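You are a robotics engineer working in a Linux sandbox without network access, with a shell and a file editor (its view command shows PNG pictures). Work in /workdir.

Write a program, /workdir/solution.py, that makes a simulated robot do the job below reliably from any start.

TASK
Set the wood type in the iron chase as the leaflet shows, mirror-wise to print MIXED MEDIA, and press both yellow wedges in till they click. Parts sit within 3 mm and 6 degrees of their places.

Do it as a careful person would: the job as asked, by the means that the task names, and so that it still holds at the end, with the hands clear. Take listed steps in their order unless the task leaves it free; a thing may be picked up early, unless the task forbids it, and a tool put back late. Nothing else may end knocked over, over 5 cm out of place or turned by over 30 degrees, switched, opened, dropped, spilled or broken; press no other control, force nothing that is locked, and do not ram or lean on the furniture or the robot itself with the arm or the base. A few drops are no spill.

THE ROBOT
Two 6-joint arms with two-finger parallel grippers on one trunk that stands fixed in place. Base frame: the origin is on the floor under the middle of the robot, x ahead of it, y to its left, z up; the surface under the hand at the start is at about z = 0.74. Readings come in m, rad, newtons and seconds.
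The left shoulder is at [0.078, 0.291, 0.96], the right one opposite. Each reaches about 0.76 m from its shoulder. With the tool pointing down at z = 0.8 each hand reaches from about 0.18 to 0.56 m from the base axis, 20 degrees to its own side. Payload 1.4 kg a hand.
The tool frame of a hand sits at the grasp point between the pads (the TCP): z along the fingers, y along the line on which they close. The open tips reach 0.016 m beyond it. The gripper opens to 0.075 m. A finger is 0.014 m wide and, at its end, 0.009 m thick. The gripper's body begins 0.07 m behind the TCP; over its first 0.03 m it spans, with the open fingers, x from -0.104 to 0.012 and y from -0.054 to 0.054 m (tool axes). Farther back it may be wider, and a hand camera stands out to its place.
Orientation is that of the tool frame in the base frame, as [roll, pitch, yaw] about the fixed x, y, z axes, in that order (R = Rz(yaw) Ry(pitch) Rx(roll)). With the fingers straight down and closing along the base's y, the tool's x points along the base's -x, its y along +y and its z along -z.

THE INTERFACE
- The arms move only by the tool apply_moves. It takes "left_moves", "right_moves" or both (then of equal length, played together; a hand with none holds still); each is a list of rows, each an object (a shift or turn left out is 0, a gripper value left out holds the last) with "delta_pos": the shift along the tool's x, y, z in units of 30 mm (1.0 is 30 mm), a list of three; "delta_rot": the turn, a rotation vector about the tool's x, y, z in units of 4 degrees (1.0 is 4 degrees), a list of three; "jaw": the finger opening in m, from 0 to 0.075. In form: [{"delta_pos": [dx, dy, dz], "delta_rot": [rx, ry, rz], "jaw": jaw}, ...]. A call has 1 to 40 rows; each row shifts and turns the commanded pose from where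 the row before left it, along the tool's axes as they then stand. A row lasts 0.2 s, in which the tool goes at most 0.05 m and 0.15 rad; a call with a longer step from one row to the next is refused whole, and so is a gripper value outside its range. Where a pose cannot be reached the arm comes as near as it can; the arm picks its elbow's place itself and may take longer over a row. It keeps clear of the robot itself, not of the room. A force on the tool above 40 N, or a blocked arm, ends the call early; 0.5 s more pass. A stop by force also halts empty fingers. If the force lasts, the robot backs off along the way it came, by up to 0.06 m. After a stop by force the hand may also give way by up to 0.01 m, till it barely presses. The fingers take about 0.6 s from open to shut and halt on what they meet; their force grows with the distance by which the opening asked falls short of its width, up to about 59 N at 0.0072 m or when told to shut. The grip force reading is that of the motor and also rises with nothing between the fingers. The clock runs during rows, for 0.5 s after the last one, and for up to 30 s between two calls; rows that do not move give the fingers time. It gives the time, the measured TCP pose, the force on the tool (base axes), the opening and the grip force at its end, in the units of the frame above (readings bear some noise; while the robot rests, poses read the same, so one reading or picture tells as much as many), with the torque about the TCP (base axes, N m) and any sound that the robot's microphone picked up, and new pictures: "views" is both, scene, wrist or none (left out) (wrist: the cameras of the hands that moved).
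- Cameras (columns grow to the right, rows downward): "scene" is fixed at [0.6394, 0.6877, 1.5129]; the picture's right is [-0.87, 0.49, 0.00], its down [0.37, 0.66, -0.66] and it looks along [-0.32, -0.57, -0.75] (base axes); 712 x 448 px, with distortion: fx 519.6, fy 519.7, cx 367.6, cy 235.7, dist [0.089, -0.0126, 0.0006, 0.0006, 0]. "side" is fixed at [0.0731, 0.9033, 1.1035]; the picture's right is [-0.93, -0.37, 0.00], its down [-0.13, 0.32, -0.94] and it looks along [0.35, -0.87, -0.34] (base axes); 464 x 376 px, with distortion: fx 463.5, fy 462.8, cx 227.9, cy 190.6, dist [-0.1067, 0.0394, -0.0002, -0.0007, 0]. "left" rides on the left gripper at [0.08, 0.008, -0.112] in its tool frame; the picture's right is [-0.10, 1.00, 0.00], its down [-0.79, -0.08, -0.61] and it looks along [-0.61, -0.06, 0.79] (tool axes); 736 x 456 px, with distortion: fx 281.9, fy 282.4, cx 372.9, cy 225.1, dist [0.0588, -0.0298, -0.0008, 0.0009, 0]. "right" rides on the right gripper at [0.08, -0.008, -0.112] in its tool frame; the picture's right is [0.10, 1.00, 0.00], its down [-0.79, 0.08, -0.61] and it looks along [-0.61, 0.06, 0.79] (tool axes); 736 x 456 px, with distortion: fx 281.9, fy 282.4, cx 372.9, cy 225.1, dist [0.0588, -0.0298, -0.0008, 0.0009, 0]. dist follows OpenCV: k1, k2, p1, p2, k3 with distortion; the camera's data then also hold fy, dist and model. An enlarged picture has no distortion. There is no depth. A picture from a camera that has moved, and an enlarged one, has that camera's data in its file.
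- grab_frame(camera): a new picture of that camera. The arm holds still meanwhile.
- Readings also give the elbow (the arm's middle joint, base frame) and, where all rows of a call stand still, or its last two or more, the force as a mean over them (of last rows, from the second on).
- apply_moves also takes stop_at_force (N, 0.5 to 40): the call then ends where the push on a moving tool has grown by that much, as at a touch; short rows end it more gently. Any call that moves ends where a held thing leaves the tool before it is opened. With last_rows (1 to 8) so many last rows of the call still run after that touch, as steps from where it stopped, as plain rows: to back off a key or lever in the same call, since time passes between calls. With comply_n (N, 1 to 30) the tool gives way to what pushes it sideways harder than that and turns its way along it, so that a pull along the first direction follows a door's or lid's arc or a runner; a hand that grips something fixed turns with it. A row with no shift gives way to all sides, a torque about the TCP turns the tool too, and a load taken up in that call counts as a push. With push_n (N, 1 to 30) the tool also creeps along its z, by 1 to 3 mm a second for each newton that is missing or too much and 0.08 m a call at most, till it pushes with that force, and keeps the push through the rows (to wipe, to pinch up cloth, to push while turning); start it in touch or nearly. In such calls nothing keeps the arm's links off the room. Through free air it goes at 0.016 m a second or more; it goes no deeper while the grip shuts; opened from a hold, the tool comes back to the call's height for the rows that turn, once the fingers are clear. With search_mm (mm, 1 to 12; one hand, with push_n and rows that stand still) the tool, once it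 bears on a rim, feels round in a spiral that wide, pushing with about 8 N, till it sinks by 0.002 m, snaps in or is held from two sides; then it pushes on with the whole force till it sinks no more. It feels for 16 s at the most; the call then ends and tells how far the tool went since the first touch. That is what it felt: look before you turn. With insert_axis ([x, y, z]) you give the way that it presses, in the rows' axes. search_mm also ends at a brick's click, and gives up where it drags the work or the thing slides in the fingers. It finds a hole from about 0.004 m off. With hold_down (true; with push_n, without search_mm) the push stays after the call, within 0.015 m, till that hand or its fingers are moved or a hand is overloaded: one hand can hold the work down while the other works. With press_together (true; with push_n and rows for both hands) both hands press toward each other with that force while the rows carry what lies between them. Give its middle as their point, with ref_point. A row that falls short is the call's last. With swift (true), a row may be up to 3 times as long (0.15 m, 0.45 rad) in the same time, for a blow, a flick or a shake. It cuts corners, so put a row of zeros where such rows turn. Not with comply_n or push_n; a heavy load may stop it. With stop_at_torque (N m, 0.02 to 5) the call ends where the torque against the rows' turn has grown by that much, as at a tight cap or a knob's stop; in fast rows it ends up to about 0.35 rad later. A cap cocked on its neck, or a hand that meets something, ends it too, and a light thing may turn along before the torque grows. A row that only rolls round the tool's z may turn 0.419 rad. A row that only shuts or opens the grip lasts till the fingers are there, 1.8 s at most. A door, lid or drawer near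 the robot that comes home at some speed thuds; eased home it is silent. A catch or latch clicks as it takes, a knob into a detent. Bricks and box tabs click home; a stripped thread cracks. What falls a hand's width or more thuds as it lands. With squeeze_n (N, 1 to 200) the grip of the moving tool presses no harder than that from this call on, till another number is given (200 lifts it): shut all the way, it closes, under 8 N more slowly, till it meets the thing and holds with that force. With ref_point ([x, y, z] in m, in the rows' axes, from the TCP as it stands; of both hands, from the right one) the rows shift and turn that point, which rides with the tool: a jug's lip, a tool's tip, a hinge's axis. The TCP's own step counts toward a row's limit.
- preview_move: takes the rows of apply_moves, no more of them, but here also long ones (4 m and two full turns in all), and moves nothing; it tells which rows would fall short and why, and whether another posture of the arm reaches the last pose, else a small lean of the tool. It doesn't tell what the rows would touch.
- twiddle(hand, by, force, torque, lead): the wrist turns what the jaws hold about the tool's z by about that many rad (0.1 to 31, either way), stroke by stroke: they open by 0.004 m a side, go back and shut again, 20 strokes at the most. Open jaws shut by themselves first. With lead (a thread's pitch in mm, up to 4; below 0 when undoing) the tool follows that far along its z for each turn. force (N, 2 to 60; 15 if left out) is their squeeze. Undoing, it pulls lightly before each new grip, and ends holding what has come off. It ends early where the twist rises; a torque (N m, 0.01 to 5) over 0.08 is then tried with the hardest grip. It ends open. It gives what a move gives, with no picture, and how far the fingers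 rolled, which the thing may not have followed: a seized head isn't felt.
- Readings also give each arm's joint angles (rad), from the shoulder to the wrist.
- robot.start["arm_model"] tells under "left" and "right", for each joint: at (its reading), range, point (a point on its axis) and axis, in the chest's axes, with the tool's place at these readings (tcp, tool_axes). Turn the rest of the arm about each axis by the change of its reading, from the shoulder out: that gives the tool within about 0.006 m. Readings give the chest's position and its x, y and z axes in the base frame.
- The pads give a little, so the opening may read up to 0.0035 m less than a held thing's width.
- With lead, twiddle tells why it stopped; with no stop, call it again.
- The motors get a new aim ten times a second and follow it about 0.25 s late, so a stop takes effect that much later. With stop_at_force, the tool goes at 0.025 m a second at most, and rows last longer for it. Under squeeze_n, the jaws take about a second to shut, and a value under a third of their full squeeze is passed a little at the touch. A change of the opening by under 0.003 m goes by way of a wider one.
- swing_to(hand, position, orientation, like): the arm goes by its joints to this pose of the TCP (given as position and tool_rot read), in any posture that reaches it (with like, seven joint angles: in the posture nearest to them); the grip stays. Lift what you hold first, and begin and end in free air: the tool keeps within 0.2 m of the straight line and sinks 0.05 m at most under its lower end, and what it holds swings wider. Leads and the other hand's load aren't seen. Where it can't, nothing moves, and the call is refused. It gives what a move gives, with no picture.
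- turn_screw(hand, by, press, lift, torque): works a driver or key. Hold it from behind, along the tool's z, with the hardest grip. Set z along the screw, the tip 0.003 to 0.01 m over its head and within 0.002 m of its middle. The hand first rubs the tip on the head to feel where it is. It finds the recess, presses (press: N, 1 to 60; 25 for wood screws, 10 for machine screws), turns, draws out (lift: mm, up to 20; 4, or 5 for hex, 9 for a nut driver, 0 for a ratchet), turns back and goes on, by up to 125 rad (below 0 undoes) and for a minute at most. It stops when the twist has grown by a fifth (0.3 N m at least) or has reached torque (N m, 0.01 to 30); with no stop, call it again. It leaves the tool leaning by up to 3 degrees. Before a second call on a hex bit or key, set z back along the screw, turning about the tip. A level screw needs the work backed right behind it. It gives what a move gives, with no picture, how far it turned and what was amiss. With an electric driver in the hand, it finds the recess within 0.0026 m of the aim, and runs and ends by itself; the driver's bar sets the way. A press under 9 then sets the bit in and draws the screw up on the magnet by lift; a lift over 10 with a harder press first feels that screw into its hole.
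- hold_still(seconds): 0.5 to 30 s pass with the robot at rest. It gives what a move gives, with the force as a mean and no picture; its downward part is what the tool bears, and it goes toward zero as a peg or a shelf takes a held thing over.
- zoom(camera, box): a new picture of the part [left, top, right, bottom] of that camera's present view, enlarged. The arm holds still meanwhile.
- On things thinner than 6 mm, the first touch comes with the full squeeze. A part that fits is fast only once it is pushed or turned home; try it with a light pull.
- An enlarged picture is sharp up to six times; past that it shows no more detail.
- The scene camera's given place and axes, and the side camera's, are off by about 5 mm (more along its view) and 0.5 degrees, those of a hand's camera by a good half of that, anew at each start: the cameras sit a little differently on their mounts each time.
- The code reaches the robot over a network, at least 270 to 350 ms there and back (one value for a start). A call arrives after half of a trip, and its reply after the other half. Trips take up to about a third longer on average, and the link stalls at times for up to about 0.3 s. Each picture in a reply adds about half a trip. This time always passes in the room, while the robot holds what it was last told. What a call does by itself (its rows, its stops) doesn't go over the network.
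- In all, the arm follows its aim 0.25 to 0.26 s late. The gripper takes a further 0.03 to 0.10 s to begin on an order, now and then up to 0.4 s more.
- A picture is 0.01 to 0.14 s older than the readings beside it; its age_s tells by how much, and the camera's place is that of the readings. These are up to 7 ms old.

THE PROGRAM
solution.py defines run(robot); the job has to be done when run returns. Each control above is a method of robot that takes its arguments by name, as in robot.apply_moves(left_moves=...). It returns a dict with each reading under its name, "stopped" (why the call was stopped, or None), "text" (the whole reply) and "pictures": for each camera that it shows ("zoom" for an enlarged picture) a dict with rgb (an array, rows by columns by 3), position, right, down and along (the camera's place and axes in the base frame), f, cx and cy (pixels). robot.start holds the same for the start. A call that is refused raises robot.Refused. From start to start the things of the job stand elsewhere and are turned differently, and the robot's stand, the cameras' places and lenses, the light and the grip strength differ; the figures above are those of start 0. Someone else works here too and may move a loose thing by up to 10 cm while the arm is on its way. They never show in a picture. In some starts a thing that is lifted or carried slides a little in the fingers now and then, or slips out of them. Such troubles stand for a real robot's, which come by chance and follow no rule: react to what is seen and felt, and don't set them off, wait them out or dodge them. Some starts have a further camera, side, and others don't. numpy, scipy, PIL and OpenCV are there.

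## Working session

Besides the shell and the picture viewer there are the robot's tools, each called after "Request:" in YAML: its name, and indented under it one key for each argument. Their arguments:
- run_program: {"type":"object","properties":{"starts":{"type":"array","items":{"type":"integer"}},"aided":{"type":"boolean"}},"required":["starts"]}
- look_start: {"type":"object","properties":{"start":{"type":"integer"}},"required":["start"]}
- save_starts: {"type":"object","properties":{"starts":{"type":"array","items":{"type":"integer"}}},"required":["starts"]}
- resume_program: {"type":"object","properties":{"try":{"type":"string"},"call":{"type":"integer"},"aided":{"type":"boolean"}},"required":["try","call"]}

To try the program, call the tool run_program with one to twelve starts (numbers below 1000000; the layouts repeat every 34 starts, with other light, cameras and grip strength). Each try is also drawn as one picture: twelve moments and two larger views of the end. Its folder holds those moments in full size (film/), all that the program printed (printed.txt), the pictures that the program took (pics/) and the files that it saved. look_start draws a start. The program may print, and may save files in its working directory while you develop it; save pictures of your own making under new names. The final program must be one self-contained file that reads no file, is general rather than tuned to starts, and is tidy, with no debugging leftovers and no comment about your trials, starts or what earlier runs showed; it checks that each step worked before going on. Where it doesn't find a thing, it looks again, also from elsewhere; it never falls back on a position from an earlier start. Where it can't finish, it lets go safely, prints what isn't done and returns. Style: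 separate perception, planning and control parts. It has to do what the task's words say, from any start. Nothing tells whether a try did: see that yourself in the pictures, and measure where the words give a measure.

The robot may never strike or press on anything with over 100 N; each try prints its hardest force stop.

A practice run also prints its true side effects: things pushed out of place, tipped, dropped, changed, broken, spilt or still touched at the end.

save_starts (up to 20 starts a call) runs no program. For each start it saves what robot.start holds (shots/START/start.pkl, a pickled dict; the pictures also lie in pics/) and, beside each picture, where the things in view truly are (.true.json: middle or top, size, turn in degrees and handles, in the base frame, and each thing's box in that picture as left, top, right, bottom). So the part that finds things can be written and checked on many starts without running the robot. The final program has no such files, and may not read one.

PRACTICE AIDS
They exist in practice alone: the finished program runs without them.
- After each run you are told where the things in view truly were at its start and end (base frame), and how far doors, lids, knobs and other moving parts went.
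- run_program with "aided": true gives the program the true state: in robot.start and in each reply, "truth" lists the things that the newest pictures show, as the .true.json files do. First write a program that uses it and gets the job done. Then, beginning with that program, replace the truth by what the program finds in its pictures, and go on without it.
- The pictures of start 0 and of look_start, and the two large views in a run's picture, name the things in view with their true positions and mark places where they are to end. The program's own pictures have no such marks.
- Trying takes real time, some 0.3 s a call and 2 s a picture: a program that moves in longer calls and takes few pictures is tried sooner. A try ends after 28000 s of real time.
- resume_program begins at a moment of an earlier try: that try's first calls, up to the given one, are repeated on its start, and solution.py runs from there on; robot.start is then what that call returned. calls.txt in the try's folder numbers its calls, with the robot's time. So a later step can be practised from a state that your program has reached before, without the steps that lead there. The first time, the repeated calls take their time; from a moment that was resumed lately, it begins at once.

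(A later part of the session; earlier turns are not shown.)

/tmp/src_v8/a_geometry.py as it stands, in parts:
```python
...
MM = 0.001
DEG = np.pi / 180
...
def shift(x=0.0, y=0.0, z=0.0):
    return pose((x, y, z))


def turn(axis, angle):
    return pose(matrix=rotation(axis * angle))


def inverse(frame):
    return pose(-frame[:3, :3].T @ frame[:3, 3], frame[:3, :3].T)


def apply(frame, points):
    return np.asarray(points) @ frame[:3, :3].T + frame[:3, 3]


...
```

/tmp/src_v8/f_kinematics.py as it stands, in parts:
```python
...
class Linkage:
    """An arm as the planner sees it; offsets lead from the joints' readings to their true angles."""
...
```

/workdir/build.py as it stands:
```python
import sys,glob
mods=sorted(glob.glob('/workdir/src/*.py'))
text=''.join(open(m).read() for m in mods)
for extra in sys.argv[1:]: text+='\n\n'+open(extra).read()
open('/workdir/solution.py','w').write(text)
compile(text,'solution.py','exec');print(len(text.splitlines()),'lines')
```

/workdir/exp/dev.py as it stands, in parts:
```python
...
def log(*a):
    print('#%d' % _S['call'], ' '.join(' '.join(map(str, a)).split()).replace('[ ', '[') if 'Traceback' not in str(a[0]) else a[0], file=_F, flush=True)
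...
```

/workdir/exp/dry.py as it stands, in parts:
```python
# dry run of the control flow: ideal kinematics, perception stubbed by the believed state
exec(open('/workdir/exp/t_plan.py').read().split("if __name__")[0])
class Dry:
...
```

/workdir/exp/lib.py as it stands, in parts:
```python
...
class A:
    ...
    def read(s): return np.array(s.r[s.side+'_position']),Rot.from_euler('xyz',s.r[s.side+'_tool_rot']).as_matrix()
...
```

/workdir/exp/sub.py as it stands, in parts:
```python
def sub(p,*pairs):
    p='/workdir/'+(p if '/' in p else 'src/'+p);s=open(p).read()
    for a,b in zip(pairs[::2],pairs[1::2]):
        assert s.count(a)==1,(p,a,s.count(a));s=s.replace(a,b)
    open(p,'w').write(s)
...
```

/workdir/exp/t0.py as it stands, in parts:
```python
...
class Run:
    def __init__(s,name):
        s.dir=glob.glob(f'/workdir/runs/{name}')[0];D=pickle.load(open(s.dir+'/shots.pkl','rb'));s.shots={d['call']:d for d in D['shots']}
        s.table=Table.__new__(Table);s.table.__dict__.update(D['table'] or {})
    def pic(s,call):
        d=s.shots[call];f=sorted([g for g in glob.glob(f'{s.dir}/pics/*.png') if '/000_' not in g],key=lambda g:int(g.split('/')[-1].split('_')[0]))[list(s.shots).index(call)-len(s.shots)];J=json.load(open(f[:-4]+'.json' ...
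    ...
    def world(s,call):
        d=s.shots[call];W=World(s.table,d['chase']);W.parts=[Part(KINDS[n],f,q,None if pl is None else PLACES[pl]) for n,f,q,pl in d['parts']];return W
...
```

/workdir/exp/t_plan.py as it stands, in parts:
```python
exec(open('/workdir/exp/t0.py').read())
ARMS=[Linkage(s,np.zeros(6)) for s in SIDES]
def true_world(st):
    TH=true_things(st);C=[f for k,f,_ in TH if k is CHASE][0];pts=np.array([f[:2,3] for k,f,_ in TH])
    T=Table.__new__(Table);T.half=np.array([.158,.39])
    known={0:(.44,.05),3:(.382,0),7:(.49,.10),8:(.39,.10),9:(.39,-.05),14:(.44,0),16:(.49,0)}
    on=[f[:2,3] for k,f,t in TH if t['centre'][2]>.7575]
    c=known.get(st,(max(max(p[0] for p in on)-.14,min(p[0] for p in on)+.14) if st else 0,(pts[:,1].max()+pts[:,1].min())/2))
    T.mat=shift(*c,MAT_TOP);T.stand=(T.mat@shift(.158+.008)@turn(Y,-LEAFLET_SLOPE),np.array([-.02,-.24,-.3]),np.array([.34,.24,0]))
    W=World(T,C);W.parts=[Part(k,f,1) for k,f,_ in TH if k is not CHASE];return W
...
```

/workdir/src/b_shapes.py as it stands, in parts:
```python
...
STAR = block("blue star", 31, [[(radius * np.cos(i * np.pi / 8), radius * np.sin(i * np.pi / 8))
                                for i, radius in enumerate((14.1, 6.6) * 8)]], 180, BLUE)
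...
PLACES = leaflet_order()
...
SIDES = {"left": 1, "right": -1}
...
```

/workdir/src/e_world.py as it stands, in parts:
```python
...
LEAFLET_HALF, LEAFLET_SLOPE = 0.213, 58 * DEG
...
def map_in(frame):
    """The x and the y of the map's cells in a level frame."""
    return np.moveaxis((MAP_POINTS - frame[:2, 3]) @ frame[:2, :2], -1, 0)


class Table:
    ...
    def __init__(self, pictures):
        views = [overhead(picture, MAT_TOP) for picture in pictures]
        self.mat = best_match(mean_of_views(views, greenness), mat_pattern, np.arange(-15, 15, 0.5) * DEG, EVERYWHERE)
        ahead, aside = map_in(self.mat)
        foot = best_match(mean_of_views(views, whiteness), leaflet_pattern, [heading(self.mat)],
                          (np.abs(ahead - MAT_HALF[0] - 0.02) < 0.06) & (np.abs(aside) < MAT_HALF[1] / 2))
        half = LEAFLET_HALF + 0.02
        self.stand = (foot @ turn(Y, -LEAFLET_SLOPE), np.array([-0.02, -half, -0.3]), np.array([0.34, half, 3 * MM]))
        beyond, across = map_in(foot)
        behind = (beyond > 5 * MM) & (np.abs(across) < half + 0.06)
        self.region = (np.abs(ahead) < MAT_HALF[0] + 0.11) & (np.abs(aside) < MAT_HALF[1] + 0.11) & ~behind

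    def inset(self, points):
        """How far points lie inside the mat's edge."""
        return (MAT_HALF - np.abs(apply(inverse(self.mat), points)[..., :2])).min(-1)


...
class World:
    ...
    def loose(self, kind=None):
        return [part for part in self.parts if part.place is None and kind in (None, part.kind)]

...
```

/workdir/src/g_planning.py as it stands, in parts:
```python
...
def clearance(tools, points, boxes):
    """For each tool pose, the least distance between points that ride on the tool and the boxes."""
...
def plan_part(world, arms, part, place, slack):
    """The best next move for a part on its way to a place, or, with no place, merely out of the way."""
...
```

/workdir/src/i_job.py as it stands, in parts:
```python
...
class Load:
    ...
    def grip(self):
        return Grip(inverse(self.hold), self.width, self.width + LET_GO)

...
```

```bash
cd /workdir; cat src/h_arm.py src/f_kinematics.py src/g_calibration.py; grep -n "stand" src/*.py
```

```text
# ======================================================================================
# Control: one arm
# ======================================================================================

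FAST, GENTLE = 0.036, 0.005
SHIFT_UNIT, TURN_UNIT, MOST_ROWS = 0.03, 4 * DEG, 40
JOINT_STOPS = np.array([np.inf, np.inf, np.inf, PITCH_LIMIT, np.inf, ROLL_LIMIT])
CLOSE_UP = [140, 0, 600, 285]


class Setback(Exception):
    """A step has gone wrong in a way that a new look and a new plan may mend; blame is the grip's share in it."""
    blame = 1.0


class Surprise(Setback):
    """A part is not where or what it was thought to be, which says little against the grip."""
    blame = 0.3


class Stuck(Exception):
    """The job cannot be carried on."""


class JointPlay:
    """Learns how far each joint trails its aim: a steady sag plus friction against the motion."""

    def __init__(self):
        self.state = np.r_[np.zeros(6), 0.25, 0.75, 0.45, 0.25, 0.35, 0.3] * DEG
        self.noise = np.array([0.1, 0.2, 0.3, 0.3, 0.13, 0.1]) * DEG
        self.covariance = np.diag(np.repeat((0.3, 0.12), 6) * DEG) ** 2

    def lead(self, motion):
        return self.state[:6] + self.state[6:] * np.tanh(motion / (0.06 * DEG))

    def doubt(self, sag, friction):
        """Widens the uncertainty by these shares of the noise."""
        self.covariance += np.diag(np.r_[sag * self.noise, friction * self.noise]) ** 2

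    def learn(self, lag, motion, wobble):
        """Takes in the lag after a motion; wobble is a mix of joints by which the arm may miss its aim anyway."""
        moved = np.abs(motion) > 0.15 * DEG
        rows = np.c_[np.eye(6), np.diag(np.sign(motion))][moved]
        noise = (np.diag(self.noise ** 2) + np.outer(wobble, wobble))[np.ix_(moved, moved)]
        gain = self.covariance @ rows.T @ np.linalg.inv(rows @ self.covariance @ rows.T + noise)
        self.state += gain @ (lag[moved] - rows @ self.state)
        self.covariance -= gain @ rows @ self.covariance


class Arm(Linkage):
    """An arm with its gripper and camera; clicks counts those heard during its calls."""

    def __init__(self, robot, side):
        super().__init__(side, np.zeros(6))
        self.robot, self.clicks = robot, 0
        self.take(robot.start)
        self.play, self.aim = JointPlay(), self.read
        mount = find_mount(robot.start["pictures"][side], side, self.gap)
        self.mount = mount.frame if mount.score > 0.6 else nominal_mount(side)
        self.told_mount = inverse(self.read) @ Picture(robot.start["pictures"][side]).camera

    def take(self, reply):
        """Takes over the readings of a reply."""
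        angles = reply[f"{self.side}_tool_rot"]
        self.read = pose(reply[f"{self.side}_position"], Rotation.from_euler("xyz", angles).as_matrix())
        self.gap = reply[f"{self.side}_finger_gap"]

    def call(self, control, **arguments):
        try:
            reply = getattr(self.robot, control)(**arguments)
        except self.robot.Refused as refusal:
            self.aim = self.read
            raise Setback(f"the robot refuses a call ({refusal})") from refusal
        self.clicks += any(sound in str(reply.get("heard")) for sound in ("snap", "click"))
        return reply

    def read_joints(self):
        return solve(self.side, self.read)[0]

    def tool(self):
        return forward(self.side, self.read_joints() + self.offsets)

    def look(self, box=CLOSE_UP):
        """A new picture of the hand's camera: the box enlarged, or without one the whole view."""
        if box is None:
            picture = Picture(self.call("grab_frame", camera=self.side)["pictures"][self.side])
        else:
            picture = Picture(self.call("zoom", camera=self.side, box=list(box))["pictures"]["zoom"])
        self.read = picture.camera @ inverse(self.told_mount)
        picture.camera = self.tool() @ self.mount
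        picture.hide([apply(self.tool(), hull) for hull in hand_hulls(self.gap)] + [PLATFORM_TOP])
        return picture

    def sighting(self, fit):
        """A list with the sighting of the chase that a good fit in the newest picture stands for, else an empty one."""
        if fit.score < 0.78 or fit.share < 0.45:
            return []
        return [Sighting(self.side, self.read_joints(), inverse(self.tool()) @ fit.frame, fit.covariance)]

    def send(self, aims, jaw=None):
        """Leads the commanded pose through the aims; False if the arm was stopped or held back."""
        rows = []
        for aim in aims:
            twist = to_twist(inverse(self.aim) @ aim)
            count = int(np.ceil(max(np.linalg.norm(twist[:3]) / 0.048, np.linalg.norm(twist[3:]) / 0.145, 1)))
            for left in range(count, 0, -1):
                step = to_twist(inverse(self.aim) @ aim) / left
                self.aim = self.aim @ from_twist(step)
                rows.append({"delta_pos": (step[:3] / SHIFT_UNIT).tolist(),
                             "delta_rot": (step[3:] / TURN_UNIT).tolist()})
        if jaw is not None:
            rows[0]["jaw"] = float(np.clip(jaw, 0, WIDEST))
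        for first in range(0, len(rows), MOST_ROWS):
            reply = self.call("apply_moves", **{f"{self.side}_moves": rows[first:first + MOST_ROWS]})
            self.take(reply)
            if reply["stopped"] or "out of reach" in reply["text"] or "would meet" in reply["text"]:
                self.aim = self.read
                self.play.doubt(2, 0)
                return False
        return True

    def aim_for(self, joints, motion):
        return forward(self.side, np.clip(joints + self.play.lead(motion), -JOINT_STOPS, JOINT_STOPS))

    def follow(self, tools, pace=FAST, touching=False, jaw=None):
        """Moves the tool through the poses, each joint led by as much as it is known to trail."""
        start = joints = self.read_joints()
        aims = []
        for tool in tools:
            steps = between(self.side, forward(self.side, joints + self.offsets), tool, pace)
            for number, step in enumerate(solve(self.side, np.array(steps))[0] - self.offsets):
                motion = (step - joints) * len(steps)
                aims += [self.aim_for(angles, motion) for angles in ([step] if number else [joints, step])]
                joints = step
        done = self.send(aims, jaw)
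        change = min(0.13 + np.abs(self.read_joints() - start).max(), 0.4)
        self.play.doubt(change, change / 4)
        if done and not touching:
            slopes = jacobian(self.side, joints)
            nod = np.linalg.lstsq(slopes, np.r_[np.zeros(3), 0.4 * DEG * slopes[3:, 1]], rcond=0.005)[0]
            self.play.learn(solve(self.side, self.aim)[0] - self.read_joints(), motion, nod)
        return done

    def settle(self, tool, within, pace=2 * GENTLE):
        """Moves to a pose in free air until the readings agree with it.

        If the tool stays above the pose, it has met something, and its lag teaches nothing.
        """
        learnt = copy.deepcopy(self.play)
        for tries in range(5):
            self.play.doubt(0.2 * tries, 0.2 * tries)
            self.follow([tool], pace)
            if self.miss(tool) < within * (1 + tries / 8):
                return
            if tries and self.tool()[2, 3] - tool[2, 3] > 8 * MM:
                break
        if self.tool()[2, 3] - tool[2, 3] > 3.5 * MM:
            self.play = learnt
        self.play.doubt(1, 0)

    def miss(self, tool):
        return mismatch(self.tool(), tool)

    def set_jaw(self, jaw, pressing=False):
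        """Opens or shuts the fingers, with the arm resting where it is or else pressing on."""
        self.send([self.aim if pressing else self.aim_for(self.read_joints(), np.zeros(6))] * 3, jaw)
        return self.gap


# ======================================================================================
# Planning: the arm's kinematics
# ======================================================================================

SHOULDER_AXIS, SHOULDER_OUT, SHOULDER_HEIGHT = (0.06, 0.30), 0.02, 0.96
UPPER_ARM, FOREARM, FOREARM_BEND = 0.264, np.hypot(0.245, 0.06), np.arctan2(0.06, 0.245)
WRIST_LINK, WRIST_TO_TOOL = 0.074, np.array([0.044, 0.0, 0.1663])
PITCH_LIMIT, ROLL_LIMIT = 1.515, 2.04
JOINT_DOUBT = np.array([1.0, 1.5, 1.5, 2.0, 2.0, 2.0]) * DEG
DOWN = np.diag([-1.0, 1.0, -1.0, 1.0])


@dataclass(eq=False)
class Linkage:
    """An arm as the planner sees it; offsets lead from the joints' readings to their true angles."""
    side: str
    offsets: np.ndarray


def shoulder(side):
    return np.array([SHOULDER_AXIS[0], SIDES[side] * SHOULDER_AXIS[1], SHOULDER_HEIGHT])


def forward(side, joints):
    """Tool pose for the joints: swivel, shoulder, elbow, and the wrist's pitch, yaw and roll."""
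    swivel, upper, elbow, pitch, yaw, roll = joints
    lower, tilt = upper + elbow - FOREARM_BEND, upper + elbow + pitch - np.pi
    out = SHOULDER_OUT + UPPER_ARM * np.sin(upper) + FOREARM * np.sin(lower) - WRIST_LINK * np.sin(tilt)
    up = UPPER_ARM * np.cos(upper) + FOREARM * np.cos(lower) - WRIST_LINK * np.cos(tilt)
    return (pose(shoulder(side)) @ turn(Z, swivel) @ shift(out, 0, up) @ turn(Y, tilt) @ turn(X, yaw)
            @ turn(Z, roll) @ DOWN @ pose(WRIST_TO_TOOL))


def solve(side, tools):
    """Joints for one tool pose or a stack of them, and by how much the arm could stretch further."""
    axes = tools[..., :3, :3]
    wrist = tools[..., :3, 3] - axes @ WRIST_TO_TOOL - shoulder(side)
    swivel = np.arctan2(wrist[..., 1], wrist[..., 0])
    cos, sin = np.cos(swivel)[..., None], np.sin(swivel)[..., None]
    outward = cos * axes[..., 0, :] + sin * axes[..., 1, :]
    sideways = cos * axes[..., 1, :] - sin * axes[..., 0, :]
    tilt = np.arctan2(-outward[..., 2], -axes[..., 2, 2])
    yaw = np.arcsin(np.clip(sideways[..., 2], -1, 1))
    roll = np.arctan2(-sideways[..., 0], sideways[..., 1])
    out = np.hypot(wrist[..., 0], wrist[..., 1]) - SHOULDER_OUT + WRIST_LINK * np.sin(tilt)
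    up = wrist[..., 2] + WRIST_LINK * np.cos(tilt)
    span = np.hypot(out, up)
    bend = np.arccos(np.clip((span ** 2 - UPPER_ARM ** 2 - FOREARM ** 2) / (2 * UPPER_ARM * FOREARM), -1, 1))
    upper = np.arctan2(out, up) - np.arctan2(FOREARM * np.sin(bend), UPPER_ARM + FOREARM * np.cos(bend))
    elbow = bend + FOREARM_BEND
    joints = np.stack([swivel, upper, elbow, tilt + np.pi - upper - elbow, yaw, roll], -1)
    return joints, UPPER_ARM + FOREARM - span


def jacobian(side, joints):
    """Shift and turn of the tool, in the base's axes, for each joint."""
    tool, columns = forward(side, joints), []
    for nudge in np.eye(6) * 1e-5:
        columns.append(difference(forward(side, joints + nudge), tool) / 1e-5)
    return np.array(columns).T


def difference(frame, other):
    """Shift and turn, in the base's axes, that lead from the other pose to this one."""
    return np.r_[frame[:3, 3] - other[:3, 3], rotation_vector(frame[:3, :3] @ other[:3, :3].T)]


def upright(x, y, z, yaw=0.0, pitch=0.0):
    """The tool pointing down with the camera toward -x, then pitched toward +x and turned by yaw."""
    return shift(x, y, z) @ turn(Z, yaw) @ turn(Y, -pitch) @ DOWN


def between(side, start, end, pace):
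    """Poses that lead evenly by the joints from start to end, with the height changing evenly too.

    A nearly stretched arm gets more of them, since a swift elbow would take the tool off its way.
    """
    first, last = solve(side, start)[0], solve(side, end)[0]
    sweep = jacobian(side, (first + last) / 2) @ (last - first)
    count = int(np.ceil(max(np.linalg.norm(sweep[:3]) / pace, np.linalg.norm(sweep[3:]) / min(0.11, 7 * pace),
                            abs(last[2] - first[2]) / (2 * pace), 1)))
    tools = []
    for part in np.arange(1, count + 1) / count:
        tools.append(forward(side, first + part * (last - first)))
        tools[-1][2, 3] = start[2, 3] + part * (end[2, 3] - start[2, 3])
    return tools


# ======================================================================================
# Perception: what the joints' readings are off by
# ======================================================================================

@dataclass
class Sighting:
    """The chase as a hand's camera saw it: the joints' readings, and the chase in the tool's frame."""
    side: str
    joints: np.ndarray
    chase: np.ndarray
    covariance: np.ndarray


def calibrate(sightings):
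    """Offsets of each arm's joints, and the chase's pose, with which all sightings agree on a level chase."""
    first = forward(sightings[0].side, sightings[0].joints) @ sightings[0].chase
    slack = np.linalg.inv(stiffness(2.0, 0.3))
    scales = [np.linalg.inv(np.linalg.cholesky(0.1 * seen.covariance + slack)) for seen in sightings]

    def unpack(values):
        return dict(zip(SIDES, values[:12].reshape(2, 6))), shift(*values[12:15]) @ turn(Z, values[15])

    def errors(values):
        offsets, frame = unpack(values)
        misses = [scale @ to_twist(inverse(forward(seen.side, seen.joints + offsets[seen.side]) @ seen.chase) @ frame)
                  for seen, scale in zip(sightings, scales)]
        return np.concatenate(misses + [values[:12] / np.tile(JOINT_DOUBT, 2), [(values[14] - MAT_TOP) / (1.5 * MM)]])

    return unpack(least_squares(errors, np.r_[np.zeros(12), first[:3, 3], heading(first)],
                                loss="soft_l1", f_scale=2.5, x_scale=0.01).x)
src/b_shapes.py:111:        """Its poses when it stands upright, lies on an end, on a side, or on its head."""
src/e_world.py:52:    """The mat, with its x axis toward the leaflet, the leaflet's leaning stand as a box, and where parts may lie."""
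src/e_world.py:61:        self.stand = (foot @ turn(Y, -LEAFLET_SLOPE), np.array([-0.02, -half, -0.3]), np.array([0.34, half, 3 * MM]))
src/g_planning.py:46:                     + shortfall(clearance(tools, points, [world.table.stand]) - (1 - slack) * 5 * MM, 25 * MM)
src/g_planning.py:68:        room = np.array([clearance(tools, points, [world.table.stand]) / (30 * MM), (lowest - 20 * MM) / (18 * MM),
src/g_planning.py:206:    """From where to where, in the chase's frame, fingertips push the bar for one end to stand clear of the chase."""
src/h_arm.py:97:        """A list with the sighting of the chase that a good fit in the newest picture stands for, else an empty one."""
```

```bash
cd /workdir; export OMP_NUM_THREADS=1 OPENBLAS_NUM_THREADS=1; python3 /tmp/v8.py | head -40; ls runs/036_start57 runs/036_start57/film; ls runs/*start23* 
```

```text
269 [ 712.4 -195.5  740.4] 169.44421490959598 in stand [  14.7 -262.8   -5.6]
x [ 0.8 -0.2  0.6] z [ 0.6 -0.1 -0.8] stretch 51 50 pitch/roll [ 14.6 159.3] stand -8 low 18 cost [inf]
x [ 0.8 -0.2  0.6] z [ 0.6 -0.1 -0.8] stretch 47 47 pitch/roll [ 15.5 159.4] stand -8 low 18 cost [inf]
x [ 0.8 -0.2  0.6] z [ 0.6 -0.1 -0.8] stretch 43 43 pitch/roll [ 16.5 159.6] stand -8 low 18 cost [inf]
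x [-0.6  0.1 -0.8] z [ 0.8 -0.1 -0.6] stretch 38 36 pitch/roll [  5.1 -15.7] stand -8 low 16 cost [inf]
x [ 0.8 -0.2  0.5] z [ 0.5 -0.1 -0.9] stretch 36 34 pitch/roll [ 25.4 158.7] stand -8 low 30 cost [inf]
x [-0.6  0.1 -0.8] z [ 0.8 -0.1 -0.6] stretch 35 33 pitch/roll [  6.2 -15.6] stand -7 low 16 cost [inf]
x [ 0.8 -0.2  0.5] z [ 0.5 -0.1 -0.9] stretch 32 30 pitch/roll [ 26.5 158.9] stand -8 low 30 cost [inf]
x [-0.6  0.1 -0.8] z [ 0.8 -0.1 -0.6] stretch 31 29 pitch/roll [  7.3 -15.5] stand -8 low 16 cost [inf]
x [ 0.8 -0.2  0.5] z [ 0.5 -0.1 -0.9] stretch 28 27 pitch/roll [ 27.7 159. ] stand -8 low 30 cost [inf]
x [-0.7  0.1 -0.7] z [ 0.7 -0.1 -0.7] stretch 21 18 pitch/roll [ 17.3 -16.7] stand -8 low 30 cost [inf]
x [ 0.9 -0.2  0.4] z [ 0.4 -0.1 -0.9] stretch 19 16 pitch/roll [ 37.5 158.4] stand -8 low 41 cost [inf]
x [-0.7  0.1 -0.7] z [ 0.7 -0.1 -0.7] stretch 18 15 pitch/roll [ 18.8 -16.6] stand -7 low 30 cost [inf]
x [ 0.9 -0.2  0.4] z [ 0.4 -0.1 -0.9] stretch 15 13 pitch/roll [ 39.  158.5] stand -8 low 41 cost [inf]
x [-0.7  0.1 -0.7] z [ 0.7 -0.1 -0.7] stretch 14 11 pitch/roll [ 20.5 -16.5] stand -8 low 30 cost [inf]
x [ 0.9 -0.2  0.4] z [ 0.4 -0.1 -0.9] stretch 12 9 pitch/roll [ 40.8 158.7] stand -7 low 41 cost [inf]
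x [-0.8  0.1 -0.6] z [ 0.6 -0.1 -0.8] stretch 3 -1 pitch/roll [ 34.  -17.5] stand -8 low 45 cost [inf]
x [ 0.9 -0.2  0.3] z [ 0.3 -0.  -0.9] stretch 1 -3 pitch/roll [ 55.2 158.3] stand -8 low 52 cost [inf]
x [-0.8  0.1 -0.6] z [ 0.6 -0.1 -0.8] stretch -1 -5 pitch/roll [ 40.2 -17.4] stand -7 low 45 cost [inf]
x [ 0.9 -0.2  0.3] z [ 0.3 -0.  -0.9] stretch -2 -6 pitch/roll [ 59.3 158.4] stand -8 low 52 cost [inf]
x [-0.8  0.1 -0.6] z [ 0.6 -0.1 -0.8] stretch -4 -8 pitch/roll [ 40.2 -17.3] stand -9 low 45 cost [inf]
runs/036_start57:
calls.txt
film
film.png
log.txt
pics
printed.txt
sends.pkl
shots.pkl
solution.py

runs/036_start57/film:
00_0s.png
01_22s.png
02_94s.png
03_138s.png
04_176s.png
05_222s.png
06_283s.png
07_360s.png
08_450s.png
09_577s.png
10_715s.png
11_862s.png
calls.txt
film
film.png
pics
printed.txt
solution.py
```

View /tmp/v8.png

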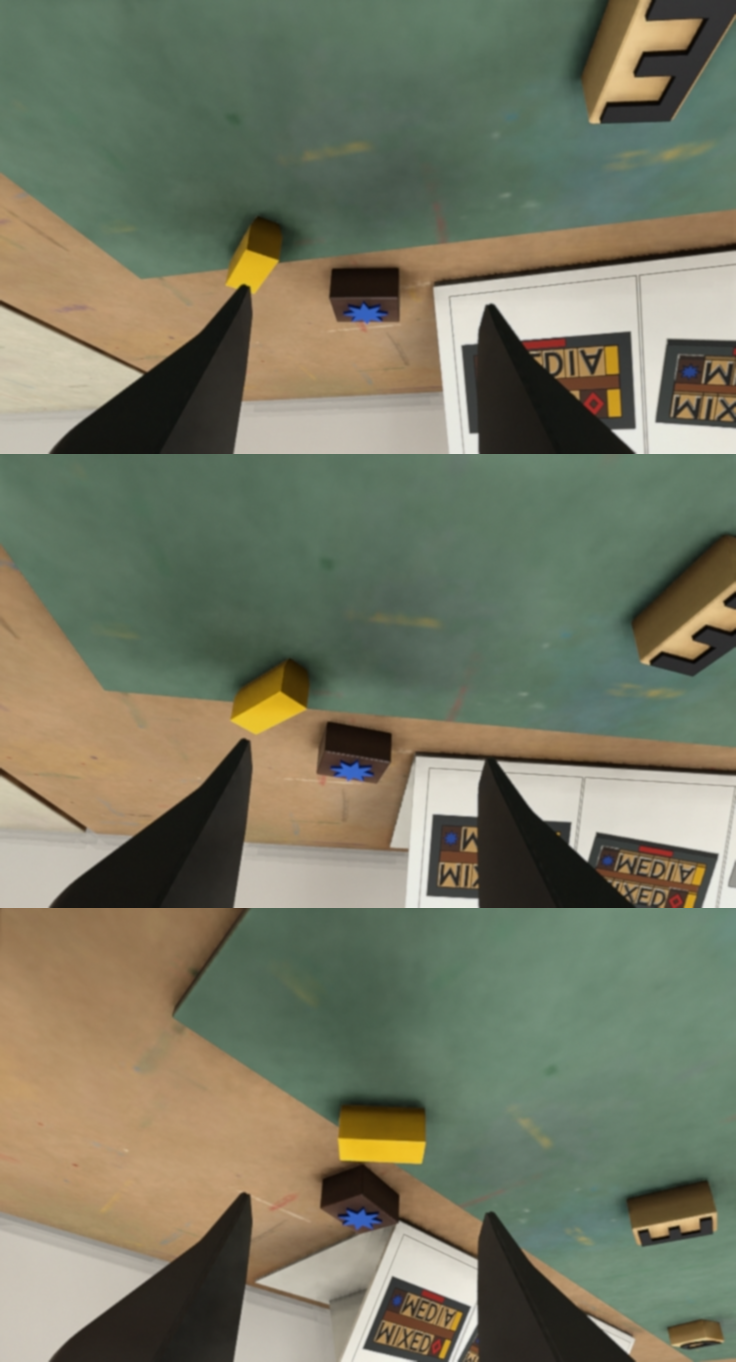

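View /workdir/runs/036_start57/film/11_862s.png

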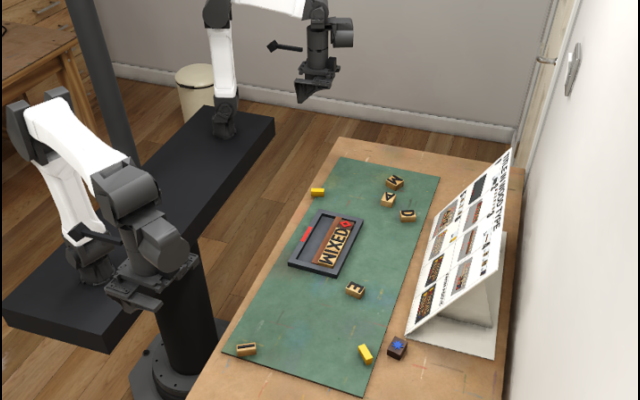

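```bash
cd /workdir; export OMP_NUM_THREADS=1 OPENBLAS_NUM_THREADS=1; cp -r src /tmp/src_v9; python3 - <<'EOF'
exec(open('/workdir/exp/sub.py').read())
sub('src/e_world.py','''    """The mat, with its x axis toward the leaflet, the leaflet's leaning stand as a box, and where parts may lie."""''',
'''    """The mat, with its x axis toward the leaflet, the leaning leaflet, and where parts may lie."""''',
'''        half = LEAFLET_HALF + 0.02
        self.stand = (foot @ turn(Y, -LEAFLET_SLOPE), np.array([-0.02, -half, -0.3]), np.array([0.34, half, 3 * MM]))
        beyond, across = map_in(foot)
        behind = (beyond > 5 * MM) & (np.abs(across) < half + 0.06)
''','''        self.leaflet = foot @ turn(Y, -LEAFLET_SLOPE)
        beyond, across = map_in(foot)
        behind = (beyond > 5 * MM) & (np.abs(across) < LEAFLET_HALF + 0.01 + beyond)
''','''    def inset(self, points):''','''    def stand(self, slack=0.0):
        """The leaflet's stand as a box, with a margin at its sides that slack (0 to 1) uses up."""
        half = LEAFLET_HALF + 20 * MM * np.clip(1 - slack, 0, 1)
        return self.leaflet, np.array([-0.02, -half, -0.3]), np.array([0.34, half, 3 * MM])

    def inset(self, points):''')
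sub('src/g_planning.py','''clearance(tools, points, [world.table.stand]) - (1 - slack) * 5 * MM, 25 * MM)''','''clearance(tools, points, [world.table.stand(slack)]) - (1 - slack) * 5 * MM, 25 * MM)''',
'''        room = np.array([clearance(tools, points, [world.table.stand]) / (30 * MM), (lowest - 20 * MM) / (18 * MM),''',
'''        room = np.array([clearance(tools, points, [world.table.stand()]) / (30 * MM), (lowest - 20 * MM) / (18 * MM),''')
sub('exp/t0.py',"s.table.__dict__.update(D['table'] or {})","s.table.__dict__.update(D['table'] or {})\n        if 'stand' in s.table.__dict__: s.table.leaflet=s.table.__dict__.pop('stand')[0]")
sub('exp/t_plan.py',"T.stand=(T.mat@shift(.158+.008)@turn(Y,-LEAFLET_SLOPE),np.array([-.02,-.24,-.3]),np.array([.34,.24,0]))","T.leaflet=T.mat@shift(.158+.008)@turn(Y,-LEAFLET_SLOPE)")
EOF
grep -n "stand\b" exp/*.py | head; awk 'length>120{print FILENAME": "FNR}' src/*.py
cat > /tmp/v9.py <<'EOF'
exec(open('/workdir/exp/t0.py').read())
import re
def arms_of(R):
    L=[l for l in open(R.dir+'/log.txt') if 'calibrate ->' in l][1]
    return [Linkage(s,np.array(a.split(),float)*DEG) for s,a in zip(SIDES,re.findall(r'\[([^\]]*)\]',L))]
R=Run('036_start57');A=arms_of(R);cs=list(R.shots)
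for c in [k for k in cs if R.shots[k]["parts"] and R.world(k).loose(STAR)][-12::3]:
    W=R.world(c);p=W.loose(STAR)[0];place=[q for q in PLACES if q.kind is STAR][0]
    print(c,p.frame[:3,3]*1e3,apply(inverse(W.table.leaflet@turn(Y,LEAFLET_SLOPE)),p.frame[:3,3])*1e3)
    for slack in (0,.5,1):
        pl=plan_part(W,A,p,place,slack);print('  ',slack,pl.cost,pl.arm and pl.arm.side,pl.spot is not None, pl.grip and ((p.frame@pl.grip.tool)[:3,2], pl.grip.opening))
EOF
python3 /tmp/v9.py
```

```text
exp/t0.py:34:        if 'stand' in s.table.__dict__: s.table.leaflet=s.table.__dict__.pop('stand')[0]
236 [ 712.4 -195.5  740.4] [  14.7 -262.8   -5.6]
   0 inf left False (array([ 0.6, -0.1, -0.8]), np.float64(0.049))
   0.5 5.621172911970554 right True (array([ 0.7, -0.1, -0.7]), np.float64(0.049))
   1 4.5677027766081 right True (array([ 0.7, -0.1, -0.7]), np.float64(0.056))
245 [ 712.4 -195.5  740.4] [  14.7 -262.8   -5.6]
   0 inf left False (array([ 0.6, -0.1, -0.8]), np.float64(0.049))
   0.5 5.621172911970554 right True (array([ 0.7, -0.1, -0.7]), np.float64(0.049))
   1 4.5677027766081 right True (array([ 0.7, -0.1, -0.7]), np.float64(0.056))
253 [ 712.4 -195.5  740.4] [  14.7 -262.8   -5.6]
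   0 inf left False (array([ 0.6, -0.1, -0.8]), np.float64(0.049))
   0.5 5.624790702504955 right True (array([ 0.7, -0.1, -0.7]), np.float64(0.049))
   1 4.5677027766081 right True (array([ 0.7, -0.1, -0.7]), np.float64(0.056))
262 [ 712.4 -195.5  740.4] [  14.7 -262.8   -5.6]
   0 inf left False (array([ 0.6, -0.1, -0.8]), np.float64(0.049))
   0.5 5.748216535561116 right True (array([ 0.7, -0.1, -0.7]), np.float64(0.049))
   1 4.635987476471924 right True (array([ 0.7, -0.1, -0.7]), np.float64(0.056))
```

```bash
cd /workdir; export OMP_NUM_THREADS=1 OPENBLAS_NUM_THREADS=1; python3 build.py; python3 exp/dry.py 13 | tail -3; python3 build.py exp/dev.py
```

```text
2352 lines
The type is set and both wedges have clicked.
13 rows 2792 calls 283 pics 157 cpu 20
2469 lines
```

Request:
run_program:
  starts: [57,91]
  aided: true

```text
start 57: the program ran to its end; ended at 1340 s after 568 calls; force stops 0; side effects: none; picture: runs/037_start57/film.png
truly, at the start (base frame, m): iron chase middle [0.462, 0.057, 0.754], turned -92.0 degrees; letter m block middle [0.572, 0.354, 0.758], turned -117.0 degrees; letter i block middle [0.406, -0.315, 0.758], turned -63.0 degrees; letter x block middle [0.473, 0.465, 0.755], turned -42.0 degrees; letter e block middle [0.58, -0.083, 0.758], turned 78.0 degrees; letter d block middle [0.641, 0.219, 0.758], turned 112.0 degrees; red diamond block middle [0.374, -0.19, 0.758], turned -165.0 degrees; blue star block middle [0.71, -0.207, 0.752], turned -12.0 degrees; letter m block middle [0.427, 0.258, 0.758], turned -88.0 degrees; letter e block middle [0.578, 0.058, 0.758], turned -172.0 degrees; letter d block middle [0.361, -0.077, 0.758], turned -43.0 degrees; letter i block middle [0.462,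 -0.158, 0.758], turned 36.0 degrees; letter a block middle [0.574, 0.272, 0.758], turned 177.0 degrees; spacing bar middle [0.654, -0.013, 0.752], turned 90.0 degrees; yellow wedge middle [0.372, 0.24, 0.756], turned -76.0 degrees; yellow wedge middle [0.65, -0.249, 0.756], turned 43.0 degrees
truly, at the end (base frame, m): iron chase middle [0.463, 0.057, 0.754], turned -92.0 degrees; letter m block middle [0.432, 0.013, 0.763], turned -92.0 degrees; letter i block middle [0.435, 0.093, 0.763], turned 88.0 degrees; letter x block middle [0.492, 0.03, 0.763], turned -92.0 degrees; letter e block middle [0.433, 0.044, 0.763], turned -92.0 degrees; letter d block middle [0.434, 0.07, 0.763], turned -92.0 degrees; red diamond block middle [0.494, 0.115, 0.763], turned 88.0 degrees; blue star block middle [0.431, -0.02, 0.763], turned 88.0 degrees; letter m block middle [0.49, -0.02, 0.763], turned -92.0 degrees; letter e block middle [0.493, 0.058, 0.763], turned -92.0 degrees; letter d block middle [0.494, 0.084, 0.763], turned -92.0 degrees; letter i block middle [0.491, 0.007, 0.763], turned 88.0 degrees; letter a block middle [0.435, 0.118, 0.763], turned -92.0 degrees; spacing bar middle [0.463, 0.056, 0.757], turned -92.0 degrees; yellow wedge middle [0.495, 0.142, 0.762], turned 88.0 degrees; yellow wedge middle [0.436, 0.143, 0.762], turned -91.0 degrees
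Setback: the letter D is not where it was.
The type is set and both wedges have clicked.

start 91: the program ran to its end; ended at 1190 s after 522 calls; force stops 0; side effects: none; picture: runs/037_start91/film.png
truly, at the start (base frame, m): iron chase middle [0.462, 0.057, 0.754], turned -92.0 degrees; letter m block middle [0.572, 0.354, 0.758], turned -117.0 degrees; letter i block middle [0.406, -0.315, 0.758], turned -63.0 degrees; letter x block middle [0.473, 0.465, 0.755], turned -42.0 degrees; letter e block middle [0.58, -0.083, 0.758], turned 78.0 degrees; letter d block middle [0.641, 0.219, 0.758], turned 112.0 degrees; red diamond block middle [0.374, -0.19, 0.758], turned -165.0 degrees; blue star block middle [0.71, -0.207, 0.752], turned -12.0 degrees; letter m block middle [0.427, 0.258, 0.758], turned -88.0 degrees; letter e block middle [0.578, 0.058, 0.758], turned -172.0 degrees; letter d block middle [0.361, -0.077, 0.758], turned -43.0 degrees; letter i block middle [0.462, -0.158, 0.758], turned 36.0 degrees; letter a block middle [0.574, 0.272, 0.758], turned 177.0 degrees; spacing bar middle [0.654, -0.013, 0.752], turned 90.0 degrees; yellow wedge middle [0.372, 0.24, 0.756], turned -76.0 degrees; yellow wedge middle [0.65, -0.249, 0.756], turned 43.0 degrees
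truly, at the end (base frame, m): iron chase middle [0.463, 0.057, 0.754], turned -92.0 degrees; letter m block middle [0.432, 0.013, 0.763], turned -92.0 degrees; letter i block middle [0.435, 0.093, 0.763], turned 88.0 degrees; letter x block middle [0.492, 0.03, 0.763], turned -92.0 degrees; letter e block middle [0.433, 0.044, 0.763], turned -92.0 degrees; letter d block middle [0.434, 0.07, 0.763], turned -92.0 degrees; red diamond block middle [0.494, 0.115, 0.763], turned 88.0 degrees; blue star block middle [0.431, -0.02, 0.763], turned 88.0 degrees; letter m block middle [0.49, -0.02, 0.763], turned -92.0 degrees; letter e block middle [0.493, 0.058, 0.763], turned -92.0 degrees; letter d block middle [0.493, 0.084, 0.763], turned -92.0 degrees; letter i block middle [0.491, 0.007, 0.763], turned 88.0 degrees; letter a block middle [0.435, 0.118, 0.763], turned -92.0 degrees; spacing bar middle [0.463, 0.056, 0.757], turned 88.0 degrees; yellow wedge middle [0.495, 0.141, 0.762], turned 88.0 degrees; yellow wedge middle [0.436, 0.143, 0.762], turned -91.0 degrees
Setback: the letter I does not go in.
The type is set and both wedges have clicked.
```

```bash
cd /workdir; grep -n '!!' runs/037_start57/log.txt runs/037_start91/log.txt; n=$(grep -n 'does not go in' runs/037_start91/log.txt | head -1 | cut -d: -f1); sed -n "$((n-45)),$((n+8))p" runs/037_start91/log.txt | cut -c1-230
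```

```text
runs/037_start57/log.txt:1037:#397 !! Surprise the letter D is not where it was
runs/037_start91/log.txt:831:#391 !! Setback the letter I does not go in
#365 plan_move -> letter I right cost 2.1 pitch +35 tool(x[0.8 -0. -0.6] y[-0. -1. 0.]) open 56 (408.3 -309.3 743.0 | 0.5 1.8 y118.4) DIRECT
#365 take letter I
#366 . move l 17 gap 53.5 F [2.5, 0.4, 0.9]
#367 . move r 12 gap 55.5 F [-1.1, -1.0, 1.2]
#368 measure -> letter I score 0.80 share 1.00 change [0.5 -1.4 1.5 -0.2 -0.3 0.6]
#368 identify -> letter I 0.80 1.00 (409.3 -308.1 744.5 | -0.0 1.4 y119.6)
#368 measure -> letter I score 0.80 share 1.00 change [0.5 -1.4 1.5 -0.2 -0.3 0.6]
#369 . move r 4 gap 55.5 F [-0.2, 0.2, 0.9]
#369 settle -> [-0.9 -0.7 -1.2 0.1 0.2 -0.1]
#370 measure -> letter I score 0.71 share 1.00 change [-0.3 -0.6 -0.3 -1.4 0.6 3.2]
#371 . move r 8 gap 55.5 F [-0.1, 0.6, 2.3]
#371 settle -> [-0.6 -1. -1. 0. 0.1 0. ]
#372 . move r 3 gap 38.6 F [-1.2, -0.8, 1.1]
#373 . move r 5 gap 38.6 F [-0.6, 0.4, -0.7]
#374 fit_held -> score 0.75 share 0.84 change [-3.2 -0.8 1.8 -2.2 0.4 -1. ]
#374 set_in (-34.1 -27.9 5.0 | 0.0 -0.0 y0.0)
#375 . move r 26 gap 38.6 F [-5.8, -4.8, -0.2]
#375 line_up
#376 fit_held -> score 0.94 share 0.84 change [-1. -0. -0.3 -0.1 0.6 -0. ]
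#376 fit_chase -> score 0.87 share 0.36
#376 track_chase True [-2.4 -0.7 -0.8 -0.9 0.8 0. ] letter I inchase(-42.5 -33.0 52.4 | -9.0 0.1 y-0.3) TRUE(-41.9 -31.5 51.5 | tilt 9 y-179)
#377 . move r 3 gap 38.6 F [2.8, 1.1, 0.3]
#378 . move r 2 gap 38.6 F [0.7, 0.1, -0.4]
#379 . move r 2 gap 38.6 F [-1.6, -1.1, 0.0]
#380 . move r 2 gap 38.6 F [0.1, -0.3, 0.2]
#380 settle -> [-0.5 2. -1.4 0.1 -0.2 -0. ]
#381 . move r 40 gap 38.6 F [4.4, 3.5, -0.9]
#382 . move r 30 gap 38.6 F [0.9, 0.2, 3.8]
#383 fit_held -> score 0.93 share 0.71 change [-0.3 0.1 0. 0.2 0.7 0.1]
#383 fit_chase -> score 0.77 share 0.30
#383 track_chase True [2.8 1.9 -0.7 -0.1 0. -0.5] letter I inchase(-36.7 -29.3 12.7 | 1.7 2.4 y1.2) TRUE(-35.0 -30.2 12.5 | tilt 2 y-178)
#384 . move r 26 gap 38.5 F [-5.3, -3.2, 0.3]
#384 line_up
#385 fit_held -> score 0.94 share 0.84 change [0.6 -0.1 0.1 -0. -0.5 0.1]
#385 fit_chase -> score 0.87 share 0.30
#385 track_chase True [-0.2 0. 0.4 0. 0.1 0.1] letter I inchase(-43.1 -35.4 39.2 | -9.8 -0.8 y0.1) TRUE(-42.8 -34.5 38.5 | tilt 10 y-179)
#386 . move r 2 gap 38.5 F [4.8, 3.6, -0.5]
#387 . move r 2 gap 38.5 F [-3.5, -2.0, -0.5]
#387 settle -> [-0.4 0.7 -0.7 -0.1 -0.2 -0. ]
#388 . move r 40 gap 38.5 F [3.8, 4.2, 0.0]
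#389 . move r 30 gap 38.5 F [1.9, 2.6, 2.2]
#390 fit_held -> score 0.94 share 0.71 change [-0.5 0.1 -0.1 0.1 0.5 0.1]
#390 fit_chase -> score 0.76 share 0.27
#390 track_chase True [1.1 0.9 0.2 0. -0.3 -0.1] letter I inchase(-38.8 -28.7 14.3 | 0.9 3.6 y0.8) TRUE(-37.0 -29.3 13.5 | tilt 1 y-179)
#391 . move r 26 gap 38.5 F [-6.3, -4.8, 0.0]
#391 !! Setback the letter I does not go in
#391 unload
#391 put_down
#392 . move r 4 gap 38.5 F [-5.5, -9.5, -0.8]
#393 fit_held -> score 0.92 share 0.84 change [-0.2 -0. -0.1 -0. -0.1 0.1]
#394 . move r 5 gap 38.5 F [0.1, -0.2, 1.4]
#395 . move r 5 gap 38.5 F [-1.7, -2.6, 2.3]
#395 let_go
#396 . move r 3 gap 53.5 F [-1.7, -0.9, 1.1]
```

```bash
cd /workdir; python3 build.py; cp solution.py /tmp/solution_v9.py; grep -c "truth" solution.py
```

```text
2352 lines
0
```

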